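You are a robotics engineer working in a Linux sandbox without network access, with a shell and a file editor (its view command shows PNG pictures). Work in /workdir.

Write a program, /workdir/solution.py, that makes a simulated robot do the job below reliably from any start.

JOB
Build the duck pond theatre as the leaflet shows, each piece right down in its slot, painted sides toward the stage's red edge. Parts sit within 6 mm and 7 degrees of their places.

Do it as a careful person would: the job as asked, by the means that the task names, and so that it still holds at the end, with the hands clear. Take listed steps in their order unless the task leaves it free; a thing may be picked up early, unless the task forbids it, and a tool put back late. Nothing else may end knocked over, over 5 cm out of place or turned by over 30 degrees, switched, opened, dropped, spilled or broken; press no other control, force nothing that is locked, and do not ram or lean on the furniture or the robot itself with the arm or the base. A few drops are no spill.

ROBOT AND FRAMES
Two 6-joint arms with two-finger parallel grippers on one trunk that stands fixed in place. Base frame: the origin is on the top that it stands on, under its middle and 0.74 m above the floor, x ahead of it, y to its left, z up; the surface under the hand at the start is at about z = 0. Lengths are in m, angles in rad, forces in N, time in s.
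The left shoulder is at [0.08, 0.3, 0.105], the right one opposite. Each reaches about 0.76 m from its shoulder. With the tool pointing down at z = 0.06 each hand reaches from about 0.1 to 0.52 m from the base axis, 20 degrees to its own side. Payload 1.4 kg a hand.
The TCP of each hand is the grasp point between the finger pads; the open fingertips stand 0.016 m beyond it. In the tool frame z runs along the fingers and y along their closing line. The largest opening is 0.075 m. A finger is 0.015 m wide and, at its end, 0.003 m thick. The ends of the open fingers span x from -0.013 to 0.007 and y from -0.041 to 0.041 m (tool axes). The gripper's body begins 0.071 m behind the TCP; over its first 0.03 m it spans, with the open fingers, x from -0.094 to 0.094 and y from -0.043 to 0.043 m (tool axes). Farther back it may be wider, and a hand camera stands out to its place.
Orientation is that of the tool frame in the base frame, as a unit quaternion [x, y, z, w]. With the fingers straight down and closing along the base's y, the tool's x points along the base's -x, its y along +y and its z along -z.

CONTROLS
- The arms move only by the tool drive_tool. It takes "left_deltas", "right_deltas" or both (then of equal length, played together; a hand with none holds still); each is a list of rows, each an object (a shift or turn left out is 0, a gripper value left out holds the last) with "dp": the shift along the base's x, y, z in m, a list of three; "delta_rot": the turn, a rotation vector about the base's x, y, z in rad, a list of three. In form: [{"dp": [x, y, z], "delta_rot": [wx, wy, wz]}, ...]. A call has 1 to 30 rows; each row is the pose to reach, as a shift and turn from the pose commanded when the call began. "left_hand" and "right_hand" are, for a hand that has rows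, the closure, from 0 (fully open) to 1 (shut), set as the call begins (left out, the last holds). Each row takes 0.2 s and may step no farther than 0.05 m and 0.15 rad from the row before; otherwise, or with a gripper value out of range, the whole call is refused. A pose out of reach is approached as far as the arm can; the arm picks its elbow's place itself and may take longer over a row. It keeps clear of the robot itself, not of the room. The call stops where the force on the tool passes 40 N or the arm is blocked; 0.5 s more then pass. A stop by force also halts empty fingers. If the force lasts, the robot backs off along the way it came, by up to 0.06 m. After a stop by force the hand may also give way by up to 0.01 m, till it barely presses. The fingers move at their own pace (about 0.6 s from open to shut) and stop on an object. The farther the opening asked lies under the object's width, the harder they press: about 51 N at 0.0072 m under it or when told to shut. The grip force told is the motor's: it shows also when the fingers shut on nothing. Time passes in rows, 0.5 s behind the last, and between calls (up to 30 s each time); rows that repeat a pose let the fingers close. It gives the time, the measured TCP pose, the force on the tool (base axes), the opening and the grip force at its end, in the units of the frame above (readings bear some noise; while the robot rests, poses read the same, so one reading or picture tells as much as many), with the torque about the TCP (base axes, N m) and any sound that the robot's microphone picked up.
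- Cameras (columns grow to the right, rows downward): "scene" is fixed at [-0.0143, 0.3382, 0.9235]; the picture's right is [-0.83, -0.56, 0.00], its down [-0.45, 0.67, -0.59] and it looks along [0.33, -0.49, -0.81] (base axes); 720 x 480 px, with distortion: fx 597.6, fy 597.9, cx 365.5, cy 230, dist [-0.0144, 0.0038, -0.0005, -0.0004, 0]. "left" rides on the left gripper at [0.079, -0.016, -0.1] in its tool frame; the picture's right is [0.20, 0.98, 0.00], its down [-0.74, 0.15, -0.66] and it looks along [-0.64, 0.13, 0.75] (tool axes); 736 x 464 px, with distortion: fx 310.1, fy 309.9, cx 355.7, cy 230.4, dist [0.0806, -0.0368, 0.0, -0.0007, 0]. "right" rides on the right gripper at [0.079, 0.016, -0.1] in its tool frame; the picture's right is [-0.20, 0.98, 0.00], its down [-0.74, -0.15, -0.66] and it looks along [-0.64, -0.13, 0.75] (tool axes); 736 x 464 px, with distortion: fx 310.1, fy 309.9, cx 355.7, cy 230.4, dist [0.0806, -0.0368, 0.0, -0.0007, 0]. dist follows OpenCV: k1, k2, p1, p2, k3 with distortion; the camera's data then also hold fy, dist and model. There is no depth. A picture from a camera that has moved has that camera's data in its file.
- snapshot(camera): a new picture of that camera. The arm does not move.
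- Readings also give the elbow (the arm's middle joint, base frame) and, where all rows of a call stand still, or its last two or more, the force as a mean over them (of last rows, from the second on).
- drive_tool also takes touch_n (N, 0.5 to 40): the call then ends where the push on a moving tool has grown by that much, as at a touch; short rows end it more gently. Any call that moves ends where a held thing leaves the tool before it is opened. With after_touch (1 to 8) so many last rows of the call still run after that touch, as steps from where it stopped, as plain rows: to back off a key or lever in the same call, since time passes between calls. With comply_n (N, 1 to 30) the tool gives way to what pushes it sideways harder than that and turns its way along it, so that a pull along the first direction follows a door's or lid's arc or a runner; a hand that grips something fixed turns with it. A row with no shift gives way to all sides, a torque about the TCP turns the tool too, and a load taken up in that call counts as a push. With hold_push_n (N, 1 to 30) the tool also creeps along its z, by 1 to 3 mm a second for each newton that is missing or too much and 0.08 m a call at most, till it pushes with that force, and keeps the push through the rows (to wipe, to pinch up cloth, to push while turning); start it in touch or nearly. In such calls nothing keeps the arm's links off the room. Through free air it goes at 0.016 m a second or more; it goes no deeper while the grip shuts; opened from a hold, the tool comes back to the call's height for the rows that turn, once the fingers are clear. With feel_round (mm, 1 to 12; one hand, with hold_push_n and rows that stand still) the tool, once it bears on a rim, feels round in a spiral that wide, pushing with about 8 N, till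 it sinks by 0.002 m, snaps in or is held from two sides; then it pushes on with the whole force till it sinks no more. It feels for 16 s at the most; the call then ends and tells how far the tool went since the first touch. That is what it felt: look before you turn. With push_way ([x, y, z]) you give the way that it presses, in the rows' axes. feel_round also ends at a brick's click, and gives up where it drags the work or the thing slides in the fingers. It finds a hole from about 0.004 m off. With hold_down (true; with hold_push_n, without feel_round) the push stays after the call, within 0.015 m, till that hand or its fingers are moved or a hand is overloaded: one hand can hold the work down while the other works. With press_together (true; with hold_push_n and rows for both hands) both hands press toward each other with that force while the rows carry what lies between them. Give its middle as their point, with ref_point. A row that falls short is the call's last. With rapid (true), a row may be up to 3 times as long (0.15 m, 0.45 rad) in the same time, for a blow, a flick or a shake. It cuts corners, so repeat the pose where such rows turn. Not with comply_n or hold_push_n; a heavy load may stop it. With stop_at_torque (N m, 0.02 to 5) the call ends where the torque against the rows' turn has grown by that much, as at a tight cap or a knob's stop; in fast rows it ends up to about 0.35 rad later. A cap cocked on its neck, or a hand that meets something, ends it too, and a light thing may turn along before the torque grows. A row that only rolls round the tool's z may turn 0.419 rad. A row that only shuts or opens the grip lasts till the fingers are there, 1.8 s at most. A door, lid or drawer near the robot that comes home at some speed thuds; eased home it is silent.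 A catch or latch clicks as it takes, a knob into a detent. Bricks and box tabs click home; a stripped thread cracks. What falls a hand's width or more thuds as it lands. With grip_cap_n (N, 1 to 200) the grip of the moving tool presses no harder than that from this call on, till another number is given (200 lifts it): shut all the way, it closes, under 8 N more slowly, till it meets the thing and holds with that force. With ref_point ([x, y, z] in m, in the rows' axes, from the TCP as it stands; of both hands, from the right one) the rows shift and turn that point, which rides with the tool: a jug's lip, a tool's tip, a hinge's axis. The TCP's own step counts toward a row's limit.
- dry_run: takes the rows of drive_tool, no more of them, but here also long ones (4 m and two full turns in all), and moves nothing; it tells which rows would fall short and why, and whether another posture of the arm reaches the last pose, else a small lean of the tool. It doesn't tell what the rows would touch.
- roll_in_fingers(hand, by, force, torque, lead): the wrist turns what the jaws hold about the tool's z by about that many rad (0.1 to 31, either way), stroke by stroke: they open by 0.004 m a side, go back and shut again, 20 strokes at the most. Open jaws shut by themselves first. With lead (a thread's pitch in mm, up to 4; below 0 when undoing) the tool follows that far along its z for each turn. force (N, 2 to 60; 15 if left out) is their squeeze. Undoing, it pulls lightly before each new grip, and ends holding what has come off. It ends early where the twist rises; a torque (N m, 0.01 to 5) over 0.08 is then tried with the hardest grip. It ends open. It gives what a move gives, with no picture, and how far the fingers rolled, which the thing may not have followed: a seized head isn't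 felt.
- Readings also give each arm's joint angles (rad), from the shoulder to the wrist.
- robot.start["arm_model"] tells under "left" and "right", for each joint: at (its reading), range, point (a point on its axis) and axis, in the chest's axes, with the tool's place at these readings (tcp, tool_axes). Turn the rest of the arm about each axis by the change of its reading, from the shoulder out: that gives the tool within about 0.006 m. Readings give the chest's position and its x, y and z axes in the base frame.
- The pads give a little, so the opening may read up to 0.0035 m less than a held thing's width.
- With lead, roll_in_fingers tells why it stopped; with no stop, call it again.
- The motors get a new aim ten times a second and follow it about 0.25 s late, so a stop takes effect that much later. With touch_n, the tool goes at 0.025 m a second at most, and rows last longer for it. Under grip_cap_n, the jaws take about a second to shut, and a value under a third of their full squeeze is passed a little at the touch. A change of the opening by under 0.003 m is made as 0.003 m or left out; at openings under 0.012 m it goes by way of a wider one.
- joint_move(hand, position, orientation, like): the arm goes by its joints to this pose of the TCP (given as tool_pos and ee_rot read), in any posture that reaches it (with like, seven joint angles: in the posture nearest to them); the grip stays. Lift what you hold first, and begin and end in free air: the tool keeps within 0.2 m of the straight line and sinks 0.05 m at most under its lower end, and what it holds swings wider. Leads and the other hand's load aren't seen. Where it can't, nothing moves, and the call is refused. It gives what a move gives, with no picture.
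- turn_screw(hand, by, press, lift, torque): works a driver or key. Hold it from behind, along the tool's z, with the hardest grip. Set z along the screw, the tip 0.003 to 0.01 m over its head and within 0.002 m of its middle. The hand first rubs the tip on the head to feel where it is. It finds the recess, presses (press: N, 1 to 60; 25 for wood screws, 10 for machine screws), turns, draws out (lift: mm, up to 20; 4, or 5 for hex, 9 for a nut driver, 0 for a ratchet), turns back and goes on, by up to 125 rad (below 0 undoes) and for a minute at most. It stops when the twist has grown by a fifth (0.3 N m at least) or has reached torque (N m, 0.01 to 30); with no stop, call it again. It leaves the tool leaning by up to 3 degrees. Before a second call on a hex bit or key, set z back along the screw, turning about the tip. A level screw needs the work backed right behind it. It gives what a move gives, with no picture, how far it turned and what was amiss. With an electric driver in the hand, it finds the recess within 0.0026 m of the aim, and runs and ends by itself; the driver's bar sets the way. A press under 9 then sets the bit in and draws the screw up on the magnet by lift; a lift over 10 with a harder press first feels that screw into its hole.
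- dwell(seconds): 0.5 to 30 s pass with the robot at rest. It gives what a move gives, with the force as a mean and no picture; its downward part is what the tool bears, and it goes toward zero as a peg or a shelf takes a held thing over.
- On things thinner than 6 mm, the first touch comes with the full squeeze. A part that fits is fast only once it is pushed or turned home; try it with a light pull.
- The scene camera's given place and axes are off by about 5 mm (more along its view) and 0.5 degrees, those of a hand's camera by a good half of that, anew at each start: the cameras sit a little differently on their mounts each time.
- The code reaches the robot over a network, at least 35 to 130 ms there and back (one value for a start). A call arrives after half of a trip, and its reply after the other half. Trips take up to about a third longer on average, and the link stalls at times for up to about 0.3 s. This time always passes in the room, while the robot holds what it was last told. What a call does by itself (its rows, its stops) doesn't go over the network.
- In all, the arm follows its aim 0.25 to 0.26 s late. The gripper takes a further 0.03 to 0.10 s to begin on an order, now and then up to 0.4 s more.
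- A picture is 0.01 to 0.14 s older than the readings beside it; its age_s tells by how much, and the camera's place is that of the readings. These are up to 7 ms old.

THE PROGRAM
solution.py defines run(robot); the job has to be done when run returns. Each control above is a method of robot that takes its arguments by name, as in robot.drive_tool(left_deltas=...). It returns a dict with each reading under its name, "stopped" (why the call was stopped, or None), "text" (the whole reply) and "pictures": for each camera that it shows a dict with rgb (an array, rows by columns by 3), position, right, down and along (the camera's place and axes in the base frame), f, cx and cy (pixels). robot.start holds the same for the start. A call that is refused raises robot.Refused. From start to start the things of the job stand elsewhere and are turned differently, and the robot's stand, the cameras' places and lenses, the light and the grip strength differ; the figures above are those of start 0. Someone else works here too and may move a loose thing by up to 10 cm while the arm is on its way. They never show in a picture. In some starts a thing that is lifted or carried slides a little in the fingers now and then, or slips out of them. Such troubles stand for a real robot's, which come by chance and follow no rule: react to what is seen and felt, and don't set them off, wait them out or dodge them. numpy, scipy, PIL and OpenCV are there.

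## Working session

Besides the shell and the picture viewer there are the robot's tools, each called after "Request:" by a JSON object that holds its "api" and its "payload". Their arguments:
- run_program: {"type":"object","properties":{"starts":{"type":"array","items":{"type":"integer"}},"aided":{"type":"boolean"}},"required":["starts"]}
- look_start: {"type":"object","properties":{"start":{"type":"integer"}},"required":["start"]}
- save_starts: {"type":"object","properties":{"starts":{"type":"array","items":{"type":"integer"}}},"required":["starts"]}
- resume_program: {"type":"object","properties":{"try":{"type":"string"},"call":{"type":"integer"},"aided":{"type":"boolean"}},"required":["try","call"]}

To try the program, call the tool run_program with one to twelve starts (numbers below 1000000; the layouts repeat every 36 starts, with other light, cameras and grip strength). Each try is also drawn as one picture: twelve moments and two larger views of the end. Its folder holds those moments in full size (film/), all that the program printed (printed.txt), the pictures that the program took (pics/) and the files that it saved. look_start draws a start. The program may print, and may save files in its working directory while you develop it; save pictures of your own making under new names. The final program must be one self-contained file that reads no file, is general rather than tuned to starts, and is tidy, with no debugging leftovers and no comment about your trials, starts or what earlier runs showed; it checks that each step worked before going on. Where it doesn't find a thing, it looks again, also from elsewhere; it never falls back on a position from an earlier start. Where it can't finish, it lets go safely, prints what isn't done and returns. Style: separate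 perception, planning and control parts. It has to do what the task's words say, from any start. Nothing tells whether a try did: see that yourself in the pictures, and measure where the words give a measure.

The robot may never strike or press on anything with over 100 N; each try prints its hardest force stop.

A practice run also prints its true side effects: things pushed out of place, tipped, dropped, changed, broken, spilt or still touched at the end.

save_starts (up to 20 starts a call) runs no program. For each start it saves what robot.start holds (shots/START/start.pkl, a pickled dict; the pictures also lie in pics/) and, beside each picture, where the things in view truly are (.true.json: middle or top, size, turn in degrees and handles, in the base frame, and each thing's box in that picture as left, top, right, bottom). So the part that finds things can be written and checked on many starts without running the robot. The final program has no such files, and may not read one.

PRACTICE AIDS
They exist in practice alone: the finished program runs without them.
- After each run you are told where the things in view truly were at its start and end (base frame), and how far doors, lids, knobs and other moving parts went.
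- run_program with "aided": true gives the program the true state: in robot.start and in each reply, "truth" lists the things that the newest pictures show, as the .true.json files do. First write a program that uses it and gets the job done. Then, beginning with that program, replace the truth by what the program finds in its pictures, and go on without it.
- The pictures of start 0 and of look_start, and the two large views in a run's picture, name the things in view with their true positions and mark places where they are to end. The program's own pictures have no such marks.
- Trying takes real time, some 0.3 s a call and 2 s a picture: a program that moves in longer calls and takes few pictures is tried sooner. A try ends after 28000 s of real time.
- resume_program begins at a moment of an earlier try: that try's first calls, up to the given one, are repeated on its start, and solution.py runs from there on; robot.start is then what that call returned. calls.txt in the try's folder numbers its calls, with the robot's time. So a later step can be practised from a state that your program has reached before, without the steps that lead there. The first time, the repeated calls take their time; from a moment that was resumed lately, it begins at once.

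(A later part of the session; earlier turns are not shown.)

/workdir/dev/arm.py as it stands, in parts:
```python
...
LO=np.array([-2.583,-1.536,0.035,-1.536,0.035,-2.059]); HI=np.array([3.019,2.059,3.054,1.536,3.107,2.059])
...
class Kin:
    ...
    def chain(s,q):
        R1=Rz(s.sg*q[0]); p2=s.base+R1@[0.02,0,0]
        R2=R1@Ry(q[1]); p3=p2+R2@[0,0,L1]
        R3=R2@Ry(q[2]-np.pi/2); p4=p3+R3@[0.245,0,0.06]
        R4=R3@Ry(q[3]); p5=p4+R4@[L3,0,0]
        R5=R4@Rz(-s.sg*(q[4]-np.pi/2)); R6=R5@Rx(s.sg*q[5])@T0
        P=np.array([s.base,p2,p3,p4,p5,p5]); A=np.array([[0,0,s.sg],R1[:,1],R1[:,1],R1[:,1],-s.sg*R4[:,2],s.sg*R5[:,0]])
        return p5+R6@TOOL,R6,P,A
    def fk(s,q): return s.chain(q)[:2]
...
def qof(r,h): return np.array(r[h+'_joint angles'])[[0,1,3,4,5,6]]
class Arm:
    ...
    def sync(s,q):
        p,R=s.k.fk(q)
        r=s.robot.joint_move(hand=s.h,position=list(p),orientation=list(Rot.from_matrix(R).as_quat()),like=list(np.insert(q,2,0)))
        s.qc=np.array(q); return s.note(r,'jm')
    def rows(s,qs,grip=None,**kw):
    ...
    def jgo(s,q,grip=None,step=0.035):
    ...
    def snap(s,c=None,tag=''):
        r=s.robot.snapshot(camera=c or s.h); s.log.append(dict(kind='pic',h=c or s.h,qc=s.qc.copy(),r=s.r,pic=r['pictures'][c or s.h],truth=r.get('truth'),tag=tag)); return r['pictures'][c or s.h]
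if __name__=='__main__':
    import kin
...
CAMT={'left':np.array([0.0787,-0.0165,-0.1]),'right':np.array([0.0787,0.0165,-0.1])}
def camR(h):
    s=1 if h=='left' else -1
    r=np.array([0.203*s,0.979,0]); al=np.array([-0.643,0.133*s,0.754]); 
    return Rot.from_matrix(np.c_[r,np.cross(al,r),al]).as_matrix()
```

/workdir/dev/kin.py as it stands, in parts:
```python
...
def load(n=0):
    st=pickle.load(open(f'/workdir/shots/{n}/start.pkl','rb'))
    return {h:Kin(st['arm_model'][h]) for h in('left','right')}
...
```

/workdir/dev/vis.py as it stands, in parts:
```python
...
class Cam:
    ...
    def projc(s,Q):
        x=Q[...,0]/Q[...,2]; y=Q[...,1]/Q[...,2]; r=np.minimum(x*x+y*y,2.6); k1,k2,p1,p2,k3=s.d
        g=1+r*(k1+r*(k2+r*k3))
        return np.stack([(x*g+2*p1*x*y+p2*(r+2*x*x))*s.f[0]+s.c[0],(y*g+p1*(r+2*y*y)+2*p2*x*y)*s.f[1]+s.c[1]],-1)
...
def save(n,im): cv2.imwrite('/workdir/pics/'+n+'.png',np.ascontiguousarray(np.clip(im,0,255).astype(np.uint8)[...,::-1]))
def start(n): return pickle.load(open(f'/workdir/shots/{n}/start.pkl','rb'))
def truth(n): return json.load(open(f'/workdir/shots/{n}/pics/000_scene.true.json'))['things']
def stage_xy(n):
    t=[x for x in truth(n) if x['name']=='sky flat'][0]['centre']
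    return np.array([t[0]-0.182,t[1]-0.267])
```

View /workdir/pics/a.png

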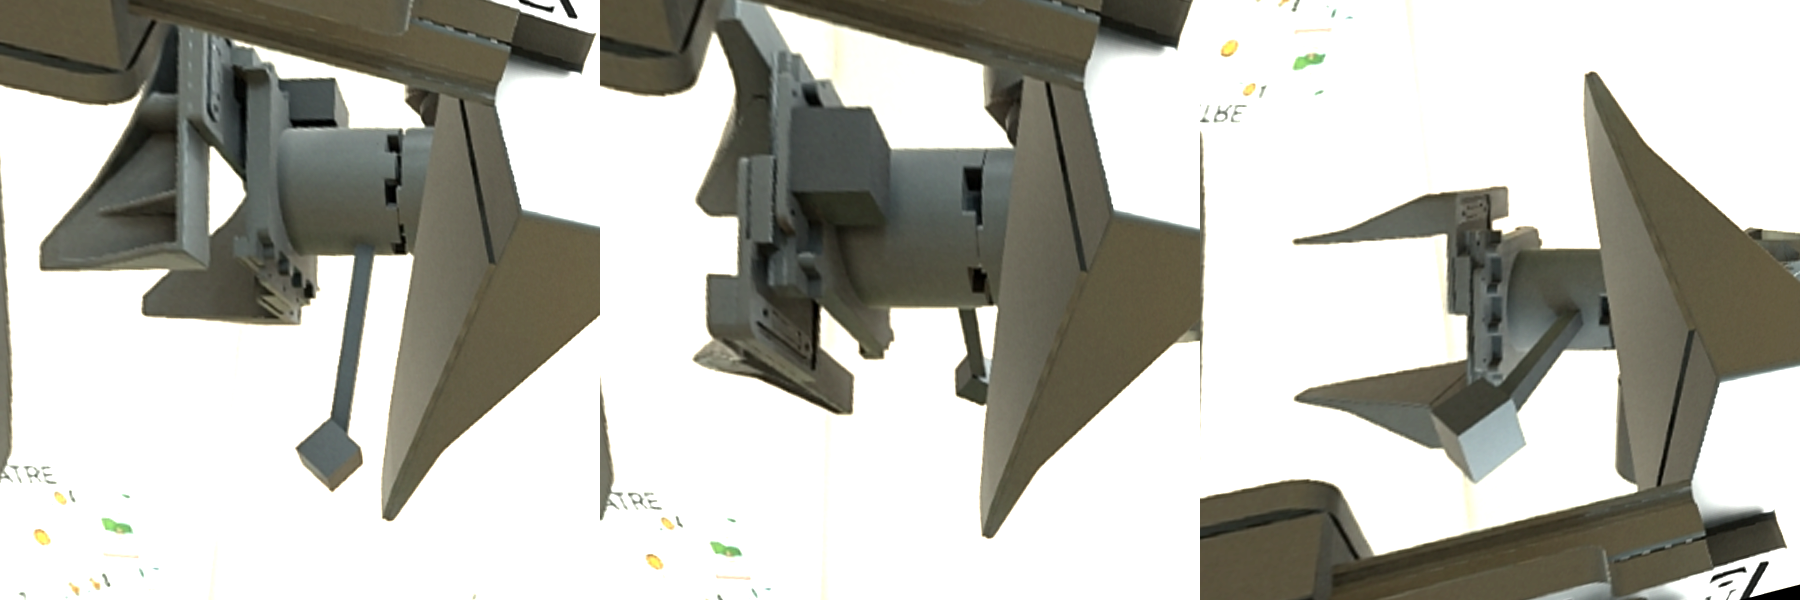

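```bash
cd /workdir/dev; python3 - <<'EOF'
import re
s=open('arm.py').read()
i=s.index("if __name__"); j=s.index("CAMT=")
open('arm.py','w').write(s[:i]+s[j:])
EOF
cat > coll.py <<'EOF'
from arm import *
def hand_spheres(h,gap):
    S=[]
    for z,xb,t in [(0.0135,-0.008,0.003),(0.005,-0.011,0.0045),(-0.005,-0.015,0.007),(-0.018,-0.028,0.011),(-0.032,-0.046,0.016),(-0.046,-0.064,0.021),(-0.06,-0.085,0.024)]:
        r=max(t/2,0.0025); n=max(2,int(np.ceil((0.007-xb)/max(2*r,0.008))))
        for x in np.linspace(0.007-r*.8,xb+r*.8,n):
            for s in(1,-1): S.append([x,s*(gap/2+t/2),z,r])
    for x in np.linspace(-0.084,-0.003,5):
        for y in np.linspace(-0.036,0.036,5): S.append([x,y,-0.082,0.013])
    for z in(-0.115,-0.14,-0.165): S.append([-0.044,0,z,0.034])
    S.append([-0.085,0,-0.108,0.02])
    c=CAMT[h]+[0.008,np.sign(CAMT[h][1])*0.002,-0.009]; S.append([*c,0.02])
    for u in np.linspace(0.2,0.85,6): S.append([*(c+(np.array([-0.02,0,-0.135])-c)*u),0.007])
    return np.array(S)
def body(k,q,S):
    p,R,P,A=k.chain(q)
    pts=[np.c_[p+S[:,:3]@R.T,S[:,3]]]
    u=np.linspace(0,1,6)[:,None]
    pts.append(np.c_[P[1]+(P[2]-P[1])*u[1:],np.full(5,0.045)]); pts.append(np.c_[P[2]+(P[3]-P[2])*u,np.full(6,0.045)])
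    up=np.cross(A[3],P[3]-P[4]); up/=np.linalg.norm(up)
    pts.append([[*P[4],0.04],[*(P[4]+up*0.045),0.04]])
    return np.vstack(pts)
def boxes(stage,things):
    B=[]
    def add(c,sz): B.append([*c,*(np.array(sz)/2)])
    for t in things:
        if t['name'][:3]=='the': continue
        add(t['centre'],[t['size'][1],t['size'][0],t['size'][2]])
    x,y=stage
    add([x,y,0.019],[0.197,0.26,0.02]); add([x+0.047,y,0.0045],[0.32,0.76,0.009]); add([0.3,0,-0.05],[1.2,2,0.1])
    for dx in(0.182,0.112,0.042,-0.023):
        for s in(1,-1): add([x+dx,y+s*0.267,0.018],[0.024,0.195,0.018])
    add([x-0.081,y+0.267,0.035],[0.03,0.06,0.05])
    for i in range(5): add([x+0.35+0.015*i,y-0.03,0.03+0.055*i],[0.2-0.03*i,0.5,0.06])
    add([0,0,0.4],[0.13,0.13,0.8]); add([0.1,0,0.68],[0.3,0.14,0.2])
    add([0.85,0,0.5],[0.2,3,1]); add([0.3,0.78,0.5],[2,0.2,1]); add([0.3,-0.95,0.5],[2,0.2,1])
    return np.array(B)
def clear(pts,B):
    d=np.abs(pts[:,None,:3]-B[:,:3])-B[:,3:]
    return (np.linalg.norm(np.maximum(d,0),axis=2)+np.minimum(d.max(2),0)-pts[:,3:]).min()
def rrt(ok,q0,q1,rng,res=0.05):
    def edge(a,b):
        n=int(np.abs(a-b).max()/res)+1
        return all(ok(a+(b-a)*(i+1)/n) for i in rng.permutation(n))
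    if edge(q0,q1): return [q1]
    lo=np.maximum(np.minimum(q0,q1)-0.9,LO+.05); hi=np.minimum(np.maximum(q0,q1)+0.9,HI-.05)
    T=[([q0],[-1]),([q1],[-1])]
    for it in range(1500):
        N,P=T[it%2]; t=rng.uniform(lo,hi); i=int(np.argmin(np.abs(np.array(N)-t).sum(1))); d=t-N[i]; n=N[i]+d*min(1,0.4/np.abs(d).max())
        if not edge(N[i],n): continue
        N.append(n);P.append(i); N2,P2=T[1-it%2]; j=int(np.argmin(np.abs(np.array(N2)-n).sum(1)))
        if edge(n,N2[j]):
            def tr(N,P,i):
                o=[]
                while i>=0: o.append(N[i]); i=P[i]
                return o
            path=tr(N,P,len(N)-1)[::-1]+tr(N2,P2,j)
            if it%2: path=path[::-1]
            out=[];i=0
            while i<len(path)-1:
                j=next(j for j in range(len(path)-1,i,-1) if j==i+1 or edge(path[i],path[j])); out.append(path[j]); i=j
            return out
EOF
cat > views.py <<'EOF'
from coll import *
from vis import start,truth,stage_xy,Cam
import sys
def gen(n,seed,per=3,extra=14):
    rng=np.random.default_rng(seed); st=start(n); T=truth(n); xy=stage_xy(n); B=boxes(xy,T); plan={}
    for h in('right','left'):
        k=Kin(h); S=hand_spheres(h,0.075); cam=Cam(st['pictures'][h]); C=[]
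        while len(C)<3000:
            q=rng.uniform([-1.2,-0.6,0.5,-1.0,0.2,-2],[1.6,1.5,2.7,1.5,2.9,2]); p,R=k.fk(q)
            if p[2]>0.3 or p[2]<0.05 or p[0]<0.1 or R[2,2]>0.2: continue
            if h=='left' and p[1]<-0.25 or h=='right' and p[1]>0.15: continue
            if clear(body(k,q,S),B)<0.03: continue
            C.append((q,p+R@CAMT[h],R@camR(h)))
        sel=[]
        tg=[(t['name'],np.array(t['centre']),t['size']) for t in T if t['name'][:3]!='the' and ((t['centre'][1]>xy[1]+0.05)==(h=='left'))]
        for name,c,sz in tg:
            cor=np.array([c+[0,a*sz[0]/2,b*sz[2]/2+0.007*(b<0)] for a in(-1,0,1) for b in(-1,0,1)]); sc=[]
            for q,t,R in C:
                Q=(cor-t)@R
                if Q[:,2].min()<0.03: sc.append(0); continue
                uv=cam.projc(Q); ok=(uv[:,0]>10)&(uv[:,0]<726)&(uv[:,1]>8)&((uv[:,1]<165)|((uv[:,0]>290)&(uv[:,0]<430)&(uv[:,1]<350))|((np.abs(uv[:,0]-368)>240)&(uv[:,1]<270)))
                d=t-c; sc.append(ok.mean()**4*max(-d[0],0.15*abs(d[0]))/np.linalg.norm(d)**2.5)
            got=[]
            for i in np.argsort(sc)[::-1][:60]:
                if all(np.linalg.norm(C[i][1]-C[j][1])>0.06 for j in got): got.append(i)
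                if len(got)>=(per if name!='card sun' else 6): break
            sel+=[(C[i][0],name) for i in got]
        cnt=0
        for q,t,R in C:
            Q=(np.array([*xy,0.029])-t)@R
            if Q[2]<0.05 or Q[2]>0.33 or t[2]<0.12: continue
            uv=cam.projc(Q)
            if 150<uv[0]<590 and 40<uv[1]<200: sel.append((q,'stage')); cnt+=1
            if cnt>=extra: break
        q=qof(st,h); home=q+[0,-0.3,0.1,-0.2,0,0]; path=[(home,None)]; q=home
        ok=lambda q:clear(body(k,q,S),B)>0.022
        if h=='right': home=home
        while sel:
            i=int(np.argmin([np.abs(s[0]-q).sum() for s in sel])); g,name=sel.pop(i); w=rrt(ok,q,g,rng)
            if w is None: continue
            path+=[(x,None) for x in w[:-1]]+[(g,name)]; q=g
        path+=[(x,None) for x in rrt(ok,q,home,rng)]
        plan[h]=path; print(h,len(path))
    return plan
if __name__=='__main__':
    pickle.dump(gen(0,0),open('views0.pkl','wb'))
EOF
time python3 views.py
cat > /workdir/solution.py <<'EOF'
import sys; sys.path.insert(0,'/workdir/dev')
from arm import *
def run(robot):
  log=[]
  try:
    plan=pickle.load(open('/workdir/dev/views0.pkl','rb'))
    A={h:Arm(robot,h,log) for h in plan}
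    for h,a in A.items():
        a.jgo(plan[h][0][0]); a.sync(plan[h][0][0])
    for h,a in A.items():
        for q,tag in plan[h][1:]:
            a.jgo(q)
            if tag: a.rows([a.qc]); a.snap(tag=tag)
  finally:
    pickle.dump(log,open('log.pkl','wb'))
EOF
```

```text
right 44
left 47
real	0m11.729s
user	0m11.670s
sys	0m0.073s
```

Request:
{"api": "run_program", "payload": {"starts": [0]}}

```text
start 0: the program ran to its end; ended at 227 s after 247 calls; force stops 0; side effects: none; picture: runs/008_start0/film.png
truly, at the start (base frame, m): sky flat middle [0.459, 0.107, 0.088], turned -90.0 degrees; hill flat middle [0.459, -0.427, 0.056], turned -90.0 degrees; apple tree middle [0.389, 0.162, 0.073], turned -90.0 degrees; cherry tree middle [0.389, 0.052, 0.073], turned -90.0 degrees; long wave strip middle [0.389, -0.427, 0.032], turned -90.0 degrees; mother duck middle [0.319, 0.161, 0.046], turned -90.0 degrees; duckling middle [0.319, 0.046, 0.034], turned -90.0 degrees; duckling middle [0.319, -0.364, 0.034], turned -90.0 degrees; short wave strip middle [0.254, 0.107, 0.026], turned -90.0 degrees; reed clump middle [0.319, -0.435, 0.046], turned -90.0 degrees; reed clump middle [0.319, -0.5, 0.046], turned -90.0 degrees; card sun middle [0.196, 0.107, 0.059], turned -90.0 degrees; curtain pillar middle [0.254, -0.382, 0.087], turned -90.0 degrees; curtain pillar middle [0.254, -0.472, 0.087], turned -90.0 degrees; star arch middle [0.439, -0.16, 0.029], turned -90.0 degrees
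truly, at the end (base frame, m): sky flat middle [0.469, 0.096, 0.088], turned -91.0 degrees; hill flat middle [0.459, -0.438, 0.056], turned -91.0 degrees; apple tree middle [0.434, 0.08, 0.026], turned 171.0 degrees; cherry tree middle [0.395, 0.042, 0.073], turned -91.0 degrees; long wave strip middle [0.389, -0.437, 0.032], turned -91.0 degrees; mother duck middle [0.326, 0.153, 0.046], turned -91.0 degrees; duckling middle [0.324, 0.036, 0.034], turned -91.0 degrees; duckling middle [0.32, -0.373, 0.034], turned -91.0 degrees; short wave strip middle [0.26, 0.099, 0.026], turned -91.0 degrees; reed clump middle [0.319, -0.444, 0.046], turned -91.0 degrees; reed clump middle [0.319, -0.509, 0.046], turned -91.0 degrees; card sun middle [0.202, 0.099, 0.059], turned -90.0 degrees; curtain pillar middle [0.255, -0.39, 0.087], turned -91.0 degrees; curtain pillar middle [0.254, -0.48, 0.087], turned -91.0 degrees; star arch middle [0.442, -0.17, 0.029], turned -91.0 degrees
!! None ["right hand out of reach, approached as far as the arm can: row 6 (row 6: the arm would meet the robot's body; short by 0.023 m and 0.07 rad)", "right joints allow a turn about the tool's z of: [2.094, -1.396]"]
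!! None ['right hand out of reach, approached as far as the arm can: row 2 (row 2: joint 4 at its end (1 is at the shoulder); short by 0.014 m and 0.035 rad)', "right joints allow a turn about the tool's z of: [0.175, 0.0]"]
!! None ["left hand out of reach, approached as far as the arm can: row 7 (row 7: the arm would meet the robot's body; short by 0.007 m and 0.052 rad)", "left joints allow a turn about the tool's z of: [0.0, -2.094]"]
!! None ["left hand out of reach, approached as far as the arm can: row 2 (row 2: the arm would meet the robot's body; short by 0.004 m and 0.017 rad)", "left joints allow a turn about the tool's z of: [0.175, -2.443]"]
!! None ["left hand out of reach, approached as far as the arm can: row 1 (row 1: the arm would meet the robot's body; short by 0.008 m and 0.122 rad)", "left joints allow a turn about the tool's z of: [0.0, -2.443]"]
!! None ["left hand out of reach, approached as far as the arm can: row 1 (row 1: the arm would meet the robot's body; short by 0.011 m and 0.122 rad)", "left joints allow a turn about the tool's z of: [0.0, -2.443]"]
!! None ['left hand out of reach, approached as far as the arm can: row 4 (row 4: joint 4, 5 at its end (1 is at the shoulder); short by 0.024 m and 0.087 rad)', "left joints allow a turn about the tool's z of: [0.524, -3.665]"]
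!! None ['left hand out of reach, approached as far as the arm can: row 3 (row 3: joint 4 at its end (1 is at the shoulder); short by 0.031 m and 0.105 rad)', "left joints allow a turn about the tool's z of: [0.524, -3.665]"]
!! stopped in row 11 (left hand): the arm was blocked (forearm on something outside); the commanded pose is now the measured one ["left joints allow a turn about the tool's z of: [1.396, 0.0]", 'the left forearm leant on something, up to 20 N', 'stopped in row 11 (left hand): the arm was blocked (forearm on something outside); the commanded pose is now the measured one']
```

```bash
cd /workdir/dev; python3 - <<'EOF'
from vis import *
from arm import *
np.set_printoptions(precision=3,suppress=True,linewidth=180)
L=pickle.load(open('/workdir/runs/008_start0/log.pkl','rb'))
n=0
for i,e in enumerate(L):
    h=e['h']; k=Kin(h)
    if e['kind']=='pic':
        print(i,h,e['tag'],'err',qof(e['r'],h)-e['qc']); continue
    if 'out of reach' in e['r']['text'] or e['r']['stopped']:
        q=qof(e['r'],h); print(i,'   SHORT',h,e['qc'],q,k.fk(q)[0],k.fk(q)[0]+k.fk(q)[1]@CAMT[h],[l[60:130] for l in e['r']['text'].split('\n') if 'out of reach' in l])
EOF
```

```text
6 right long wave strip err [-0.001 -0.017 -0.007 -0.004  0.018 -0.008]
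9 right long wave strip err [-0.     0.013  0.011 -0.005  0.02  -0.009]
12 right hill flat err [-0.002  0.008 -0.016  0.016  0.014  0.01 ]
15 right stage err [-0.004 -0.005 -0.011 -0.009  0.018 -0.012]
18 right stage err [-0.006  0.013 -0.012  0.011 -0.015 -0.008]
21 right stage err [-0.01   0.009 -0.012  0.018  0.011 -0.012]
24 right stage err [-0.006  0.006  0.021  0.014 -0.013  0.009]
27 right star arch err [ 0.006 -0.02   0.028  0.013 -0.014 -0.008]
30 right star arch err [-0.002  0.008  0.021 -0.013  0.011 -0.004]
33 right curtain pillar err [-0.004 -0.012  0.017 -0.009 -0.017  0.013]
36 right stage err [ 0.001 -0.013  0.018  0.009  0.007  0.007]
39 right stage err [ 0.004  0.017 -0.013  0.012 -0.004  0.008]
42 right stage err [-0.006  0.001  0.012 -0.016 -0.011 -0.013]
45 right stage err [ 0.    -0.01   0.02   0.004 -0.013  0.009]
48 right hill flat err [-0.005 -0.007 -0.018  0.004 -0.017 -0.015]
49    SHORT right [ 1.028 -0.372  2.34   1.341  2.186  0.199] [ 0.955 -0.262  2.262  1.319  2.251  0.147] [ 0.211 -0.26   0.116] [ 0.105 -0.263  0.189] ["ow 6 (row 6: the arm would meet the robot's body; short by 0.023 m and"]
51 right curtain pillar err [-0.073  0.11  -0.078 -0.022  0.062 -0.051]
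54 right duckling err [-0.094  0.128 -0.073 -0.035 -0.018 -0.075]
57 right reed clump err [-0.094  0.128 -0.074 -0.035 -0.018 -0.075]
60 right long wave strip err [-0.091  0.088 -0.088 -0.027 -0.032 -0.089]
63 right duckling err [-0.091  0.088 -0.089 -0.027 -0.032 -0.089]
66 right star arch err [-0.115  0.122 -0.098 -0.041 -0.025 -0.056]
69 right duckling err [ 0.021  0.089 -0.047 -0.084  0.083  0.012]
74 right reed clump err [ 0.156  0.075 -0.07  -0.025  0.131  0.132]
77 right reed clump err [ 0.156  0.075 -0.069 -0.025  0.131  0.132]
80 right curtain pillar err [ 0.156  0.075 -0.069 -0.023  0.131  0.132]
83 right curtain pillar err [ 0.194  0.06  -0.048 -0.036  0.151  0.168]
86 right curtain pillar err [ 0.161  0.021 -0.022 -0.056  0.118  0.156]
89 right reed clump err [ 0.132 -0.016 -0.033 -0.056  0.075  0.139]
92 right reed clump err [ 0.132 -0.016 -0.032 -0.056  0.075  0.139]
95 right curtain pillar err [ 0.132 -0.016 -0.032 -0.054  0.075  0.14 ]
100 right stage err [ 0.078  0.021 -0.058 -0.088  0.061  0.122]
103 right stage err [-0.012  0.012 -0.005 -0.077  0.02   0.012]
107 right stage err [ 0.008  0.136 -0.187  0.115  0.015 -0.049]
110 right stage err [-0.1    0.119 -0.125  0.021 -0.038 -0.089]
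113 right stage err [-0.039  0.099 -0.161  0.09  -0.048 -0.044]
114    SHORT right [0.436 0.435 1.175 1.488 1.62  1.794] [0.351 0.459 1.178 1.518 1.597 1.836] [ 0.417 -0.129  0.144] [ 0.427 -0.046  0.242] ['ow 2 (row 2: joint 4 at its end (1 is at the shoulder); short by 0.014']
116 right stage err [-0.085  0.024  0.003  0.036 -0.023  0.037]
119 right reed clump err [ 0.004  0.119 -0.095 -0.009  0.104  0.124]
122 right hill flat err [-0.007  0.059 -0.02  -0.136  0.072  0.194]
127 left duckling err [ 0.001 -0.006 -0.019 -0.009 -0.011  0.014]
130 left stage err [-0.003 -0.022  0.024 -0.018 -0.011  0.015]
133 left stage err [ 0.002  0.013 -0.007  0.01   0.014  0.009]
136 left stage err [ 0.004  0.017 -0.01   0.014  0.013  0.007]
139 left stage err [ 0.002 -0.02   0.027 -0.019  0.017 -0.005]
143 left stage err [ 0.005 -0.023  0.02   0.015 -0.011  0.003]
146 left stage err [-0.005  0.015 -0.011  0.02  -0.014 -0.008]
149 left stage err [-0.001  0.011 -0.01   0.017 -0.009 -0.009]
152 left sky flat err [ 0.014  0.018  0.006 -0.001 -0.011  0.003]
155 left sky flat err [ 0.007 -0.008  0.017  0.009 -0.021 -0.009]
158 left card sun err [-0.002  0.015  0.011 -0.006  0.013 -0.007]
161 left card sun err [-0.     0.012 -0.018  0.013  0.014 -0.006]
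164 left short wave strip err [ 0.006 -0.    -0.009  0.016 -0.01   0.001]
167 left apple tree err [-0.004 -0.008  0.019  0.011  0.008  0.008]
170 left mother duck err [-0.004 -0.008  0.017  0.011  0.008  0.008]
173 left cherry tree err [ 0.006  0.017 -0.016  0.013  0.013 -0.016]
176 left stage err [-0.005 -0.012  0.016 -0.007  0.017 -0.008]
179 left stage err [ 0.002 -0.018  0.018  0.009  0.016  0.012]
182 left stage err [-0.002 -0.018 -0.01   0.016  0.021 -0.011]
185 left stage err [ 0.002 -0.022  0.017 -0.012 -0.011  0.011]
188 left cherry tree err [ 0.001  0.016 -0.008 -0.013 -0.022 -0.016]
192 left mother duck err [ 0.003  0.006 -0.008 -0.013 -0.011  0.015]
195 left apple tree err [-0.011  0.01  -0.013  0.014 -0.019  0.009]
198 left duckling err [-0.009  0.01  -0.013  0.014 -0.019  0.009]
201 left short wave strip err [-0.009  0.01  -0.013  0.013 -0.019  0.009]
204 left card sun err [-0.009  0.01  -0.012  0.013 -0.019  0.009]
206    SHORT left [ 1.141 -0.476  2.32   1.208  2.195  0.161] [ 1.166 -0.527  2.286  1.119  2.246  0.246] [0.208 0.197 0.132] [0.092 0.239 0.167] ["w 7 (row 7: the arm would meet the robot's body; short by 0.007 m and "]
208 left mother duck err [ 0.025 -0.051 -0.032 -0.086  0.049  0.078]
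212 left sky flat err [ 0.064  0.18  -0.156  0.063  0.168  0.242]
215 left duckling err [ 0.064  0.18  -0.156  0.063  0.169  0.244]
218 left stage err [ 0.117  0.019 -0.067  0.128  0.244  0.138]
221 left stage err [ 0.042 -0.037  0.074 -0.229  0.128  0.302]
224 left cherry tree err [ 0.12  -0.175  0.104 -0.317  0.167  0.514]
227 left short wave strip err [ 0.084 -0.202  0.2   -0.674  0.036  0.817]
228    SHORT left [-0.18  -0.337  2.476  1.199  0.406 -0.903] [-0.073 -0.63   2.658  0.548  0.316 -0.112] [0.215 0.154 0.131] [0.12 0.24 0.12] ["w 2 (row 2: the arm would meet the robot's body; short by 0.004 m and "]
230 left card sun err [ 0.107 -0.293  0.182 -0.621 -0.09   0.77 ]
231    SHORT left [-0.573 -0.356  2.663  1.25   0.678 -0.068] [-0.073 -0.632  2.658  0.576  0.316 -0.131] [0.211 0.154 0.129] [0.117 0.241 0.12 ] ["w 1 (row 1: the arm would meet the robot's body; short by 0.008 m and "]
233 left card sun err [ 0.5   -0.276 -0.007 -0.674 -0.362 -0.063]
234    SHORT left [-0.676 -0.523  2.624  1.433  0.876 -0.556] [-0.073 -0.632  2.656  0.576  0.316 -0.131] [0.212 0.154 0.13 ] [0.118 0.241 0.12 ] ["w 1 (row 1: the arm would meet the robot's body; short by 0.011 m and "]
236 left card sun err [ 0.603 -0.109  0.032 -0.857 -0.56   0.425]
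237    SHORT left [-0.371  0.397  1.827  1.443  0.248 -0.945] [-0.15   0.103  2.016  1.344  0.065 -1.21 ] [0.315 0.173 0.177] [0.24  0.267 0.132] ['w 4 (row 4: joint 4, 5 at its end (1 is at the shoulder); short by 0.0']
239 left apple tree err [ 0.219 -0.28   0.18  -0.012 -0.185 -0.364]
240    SHORT left [-0.752  0.36   1.027  1.297  0.514 -1.043] [-0.255  0.157  1.806  1.538  0.126 -1.459] [0.349 0.211 0.2  ] [0.278 0.304 0.15 ] ['w 3 (row 3: joint 4 at its end (1 is at the shoulder); short by 0.031 ']
241    SHORT left [0.547 0.742 0.731 1.122 0.592 0.671] [ 0.354  0.6    1.915 -1.567  0.454  1.431] [ 0.426 -0.015  0.217] [0.354 0.07  0.154] []
244 left stage err [-0.166 -0.319  1.373 -2.374 -0.023  0.407]
```

View /workdir/runs/008_start0/film.png

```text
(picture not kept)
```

```bash
cd /workdir/dev; cat > mont.py <<'EOF'
from vis import *
import sys
def mont(L,ids,name='a',cols=3,sc=1.0):
    ims=[]
    for i in ids:
        im=np.ascontiguousarray(L[i]['pic']['rgb'][::-1,::-1]) if L[i]['h']!='scene' else cv2.resize(L[i]['pic']['rgb'],(736,464))
        cv2.putText(im,f"{i} {L[i]['h']} {L[i]['tag']}",(5,20),0,0.6,(255,0,255),2); ims.append(im)
    while len(ims)%cols: ims.append(ims[0]*0)
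    W=np.vstack([np.hstack(ims[i:i+cols]) for i in range(0,len(ims),cols)])
    save(name,cv2.resize(W,None,fx=sc,fy=sc,interpolation=cv2.INTER_AREA))
if __name__=='__main__':
    L=pickle.load(open(sys.argv[1]+'/log.pkl','rb')); mont(L,[int(x) for x in sys.argv[3:]],sys.argv[2],sc=0.9)
EOF
python3 mont.py ../runs/008_start0 a 6 12 33 51 54 74 152 158 161 167 192 204
```

```text
(no output)
```

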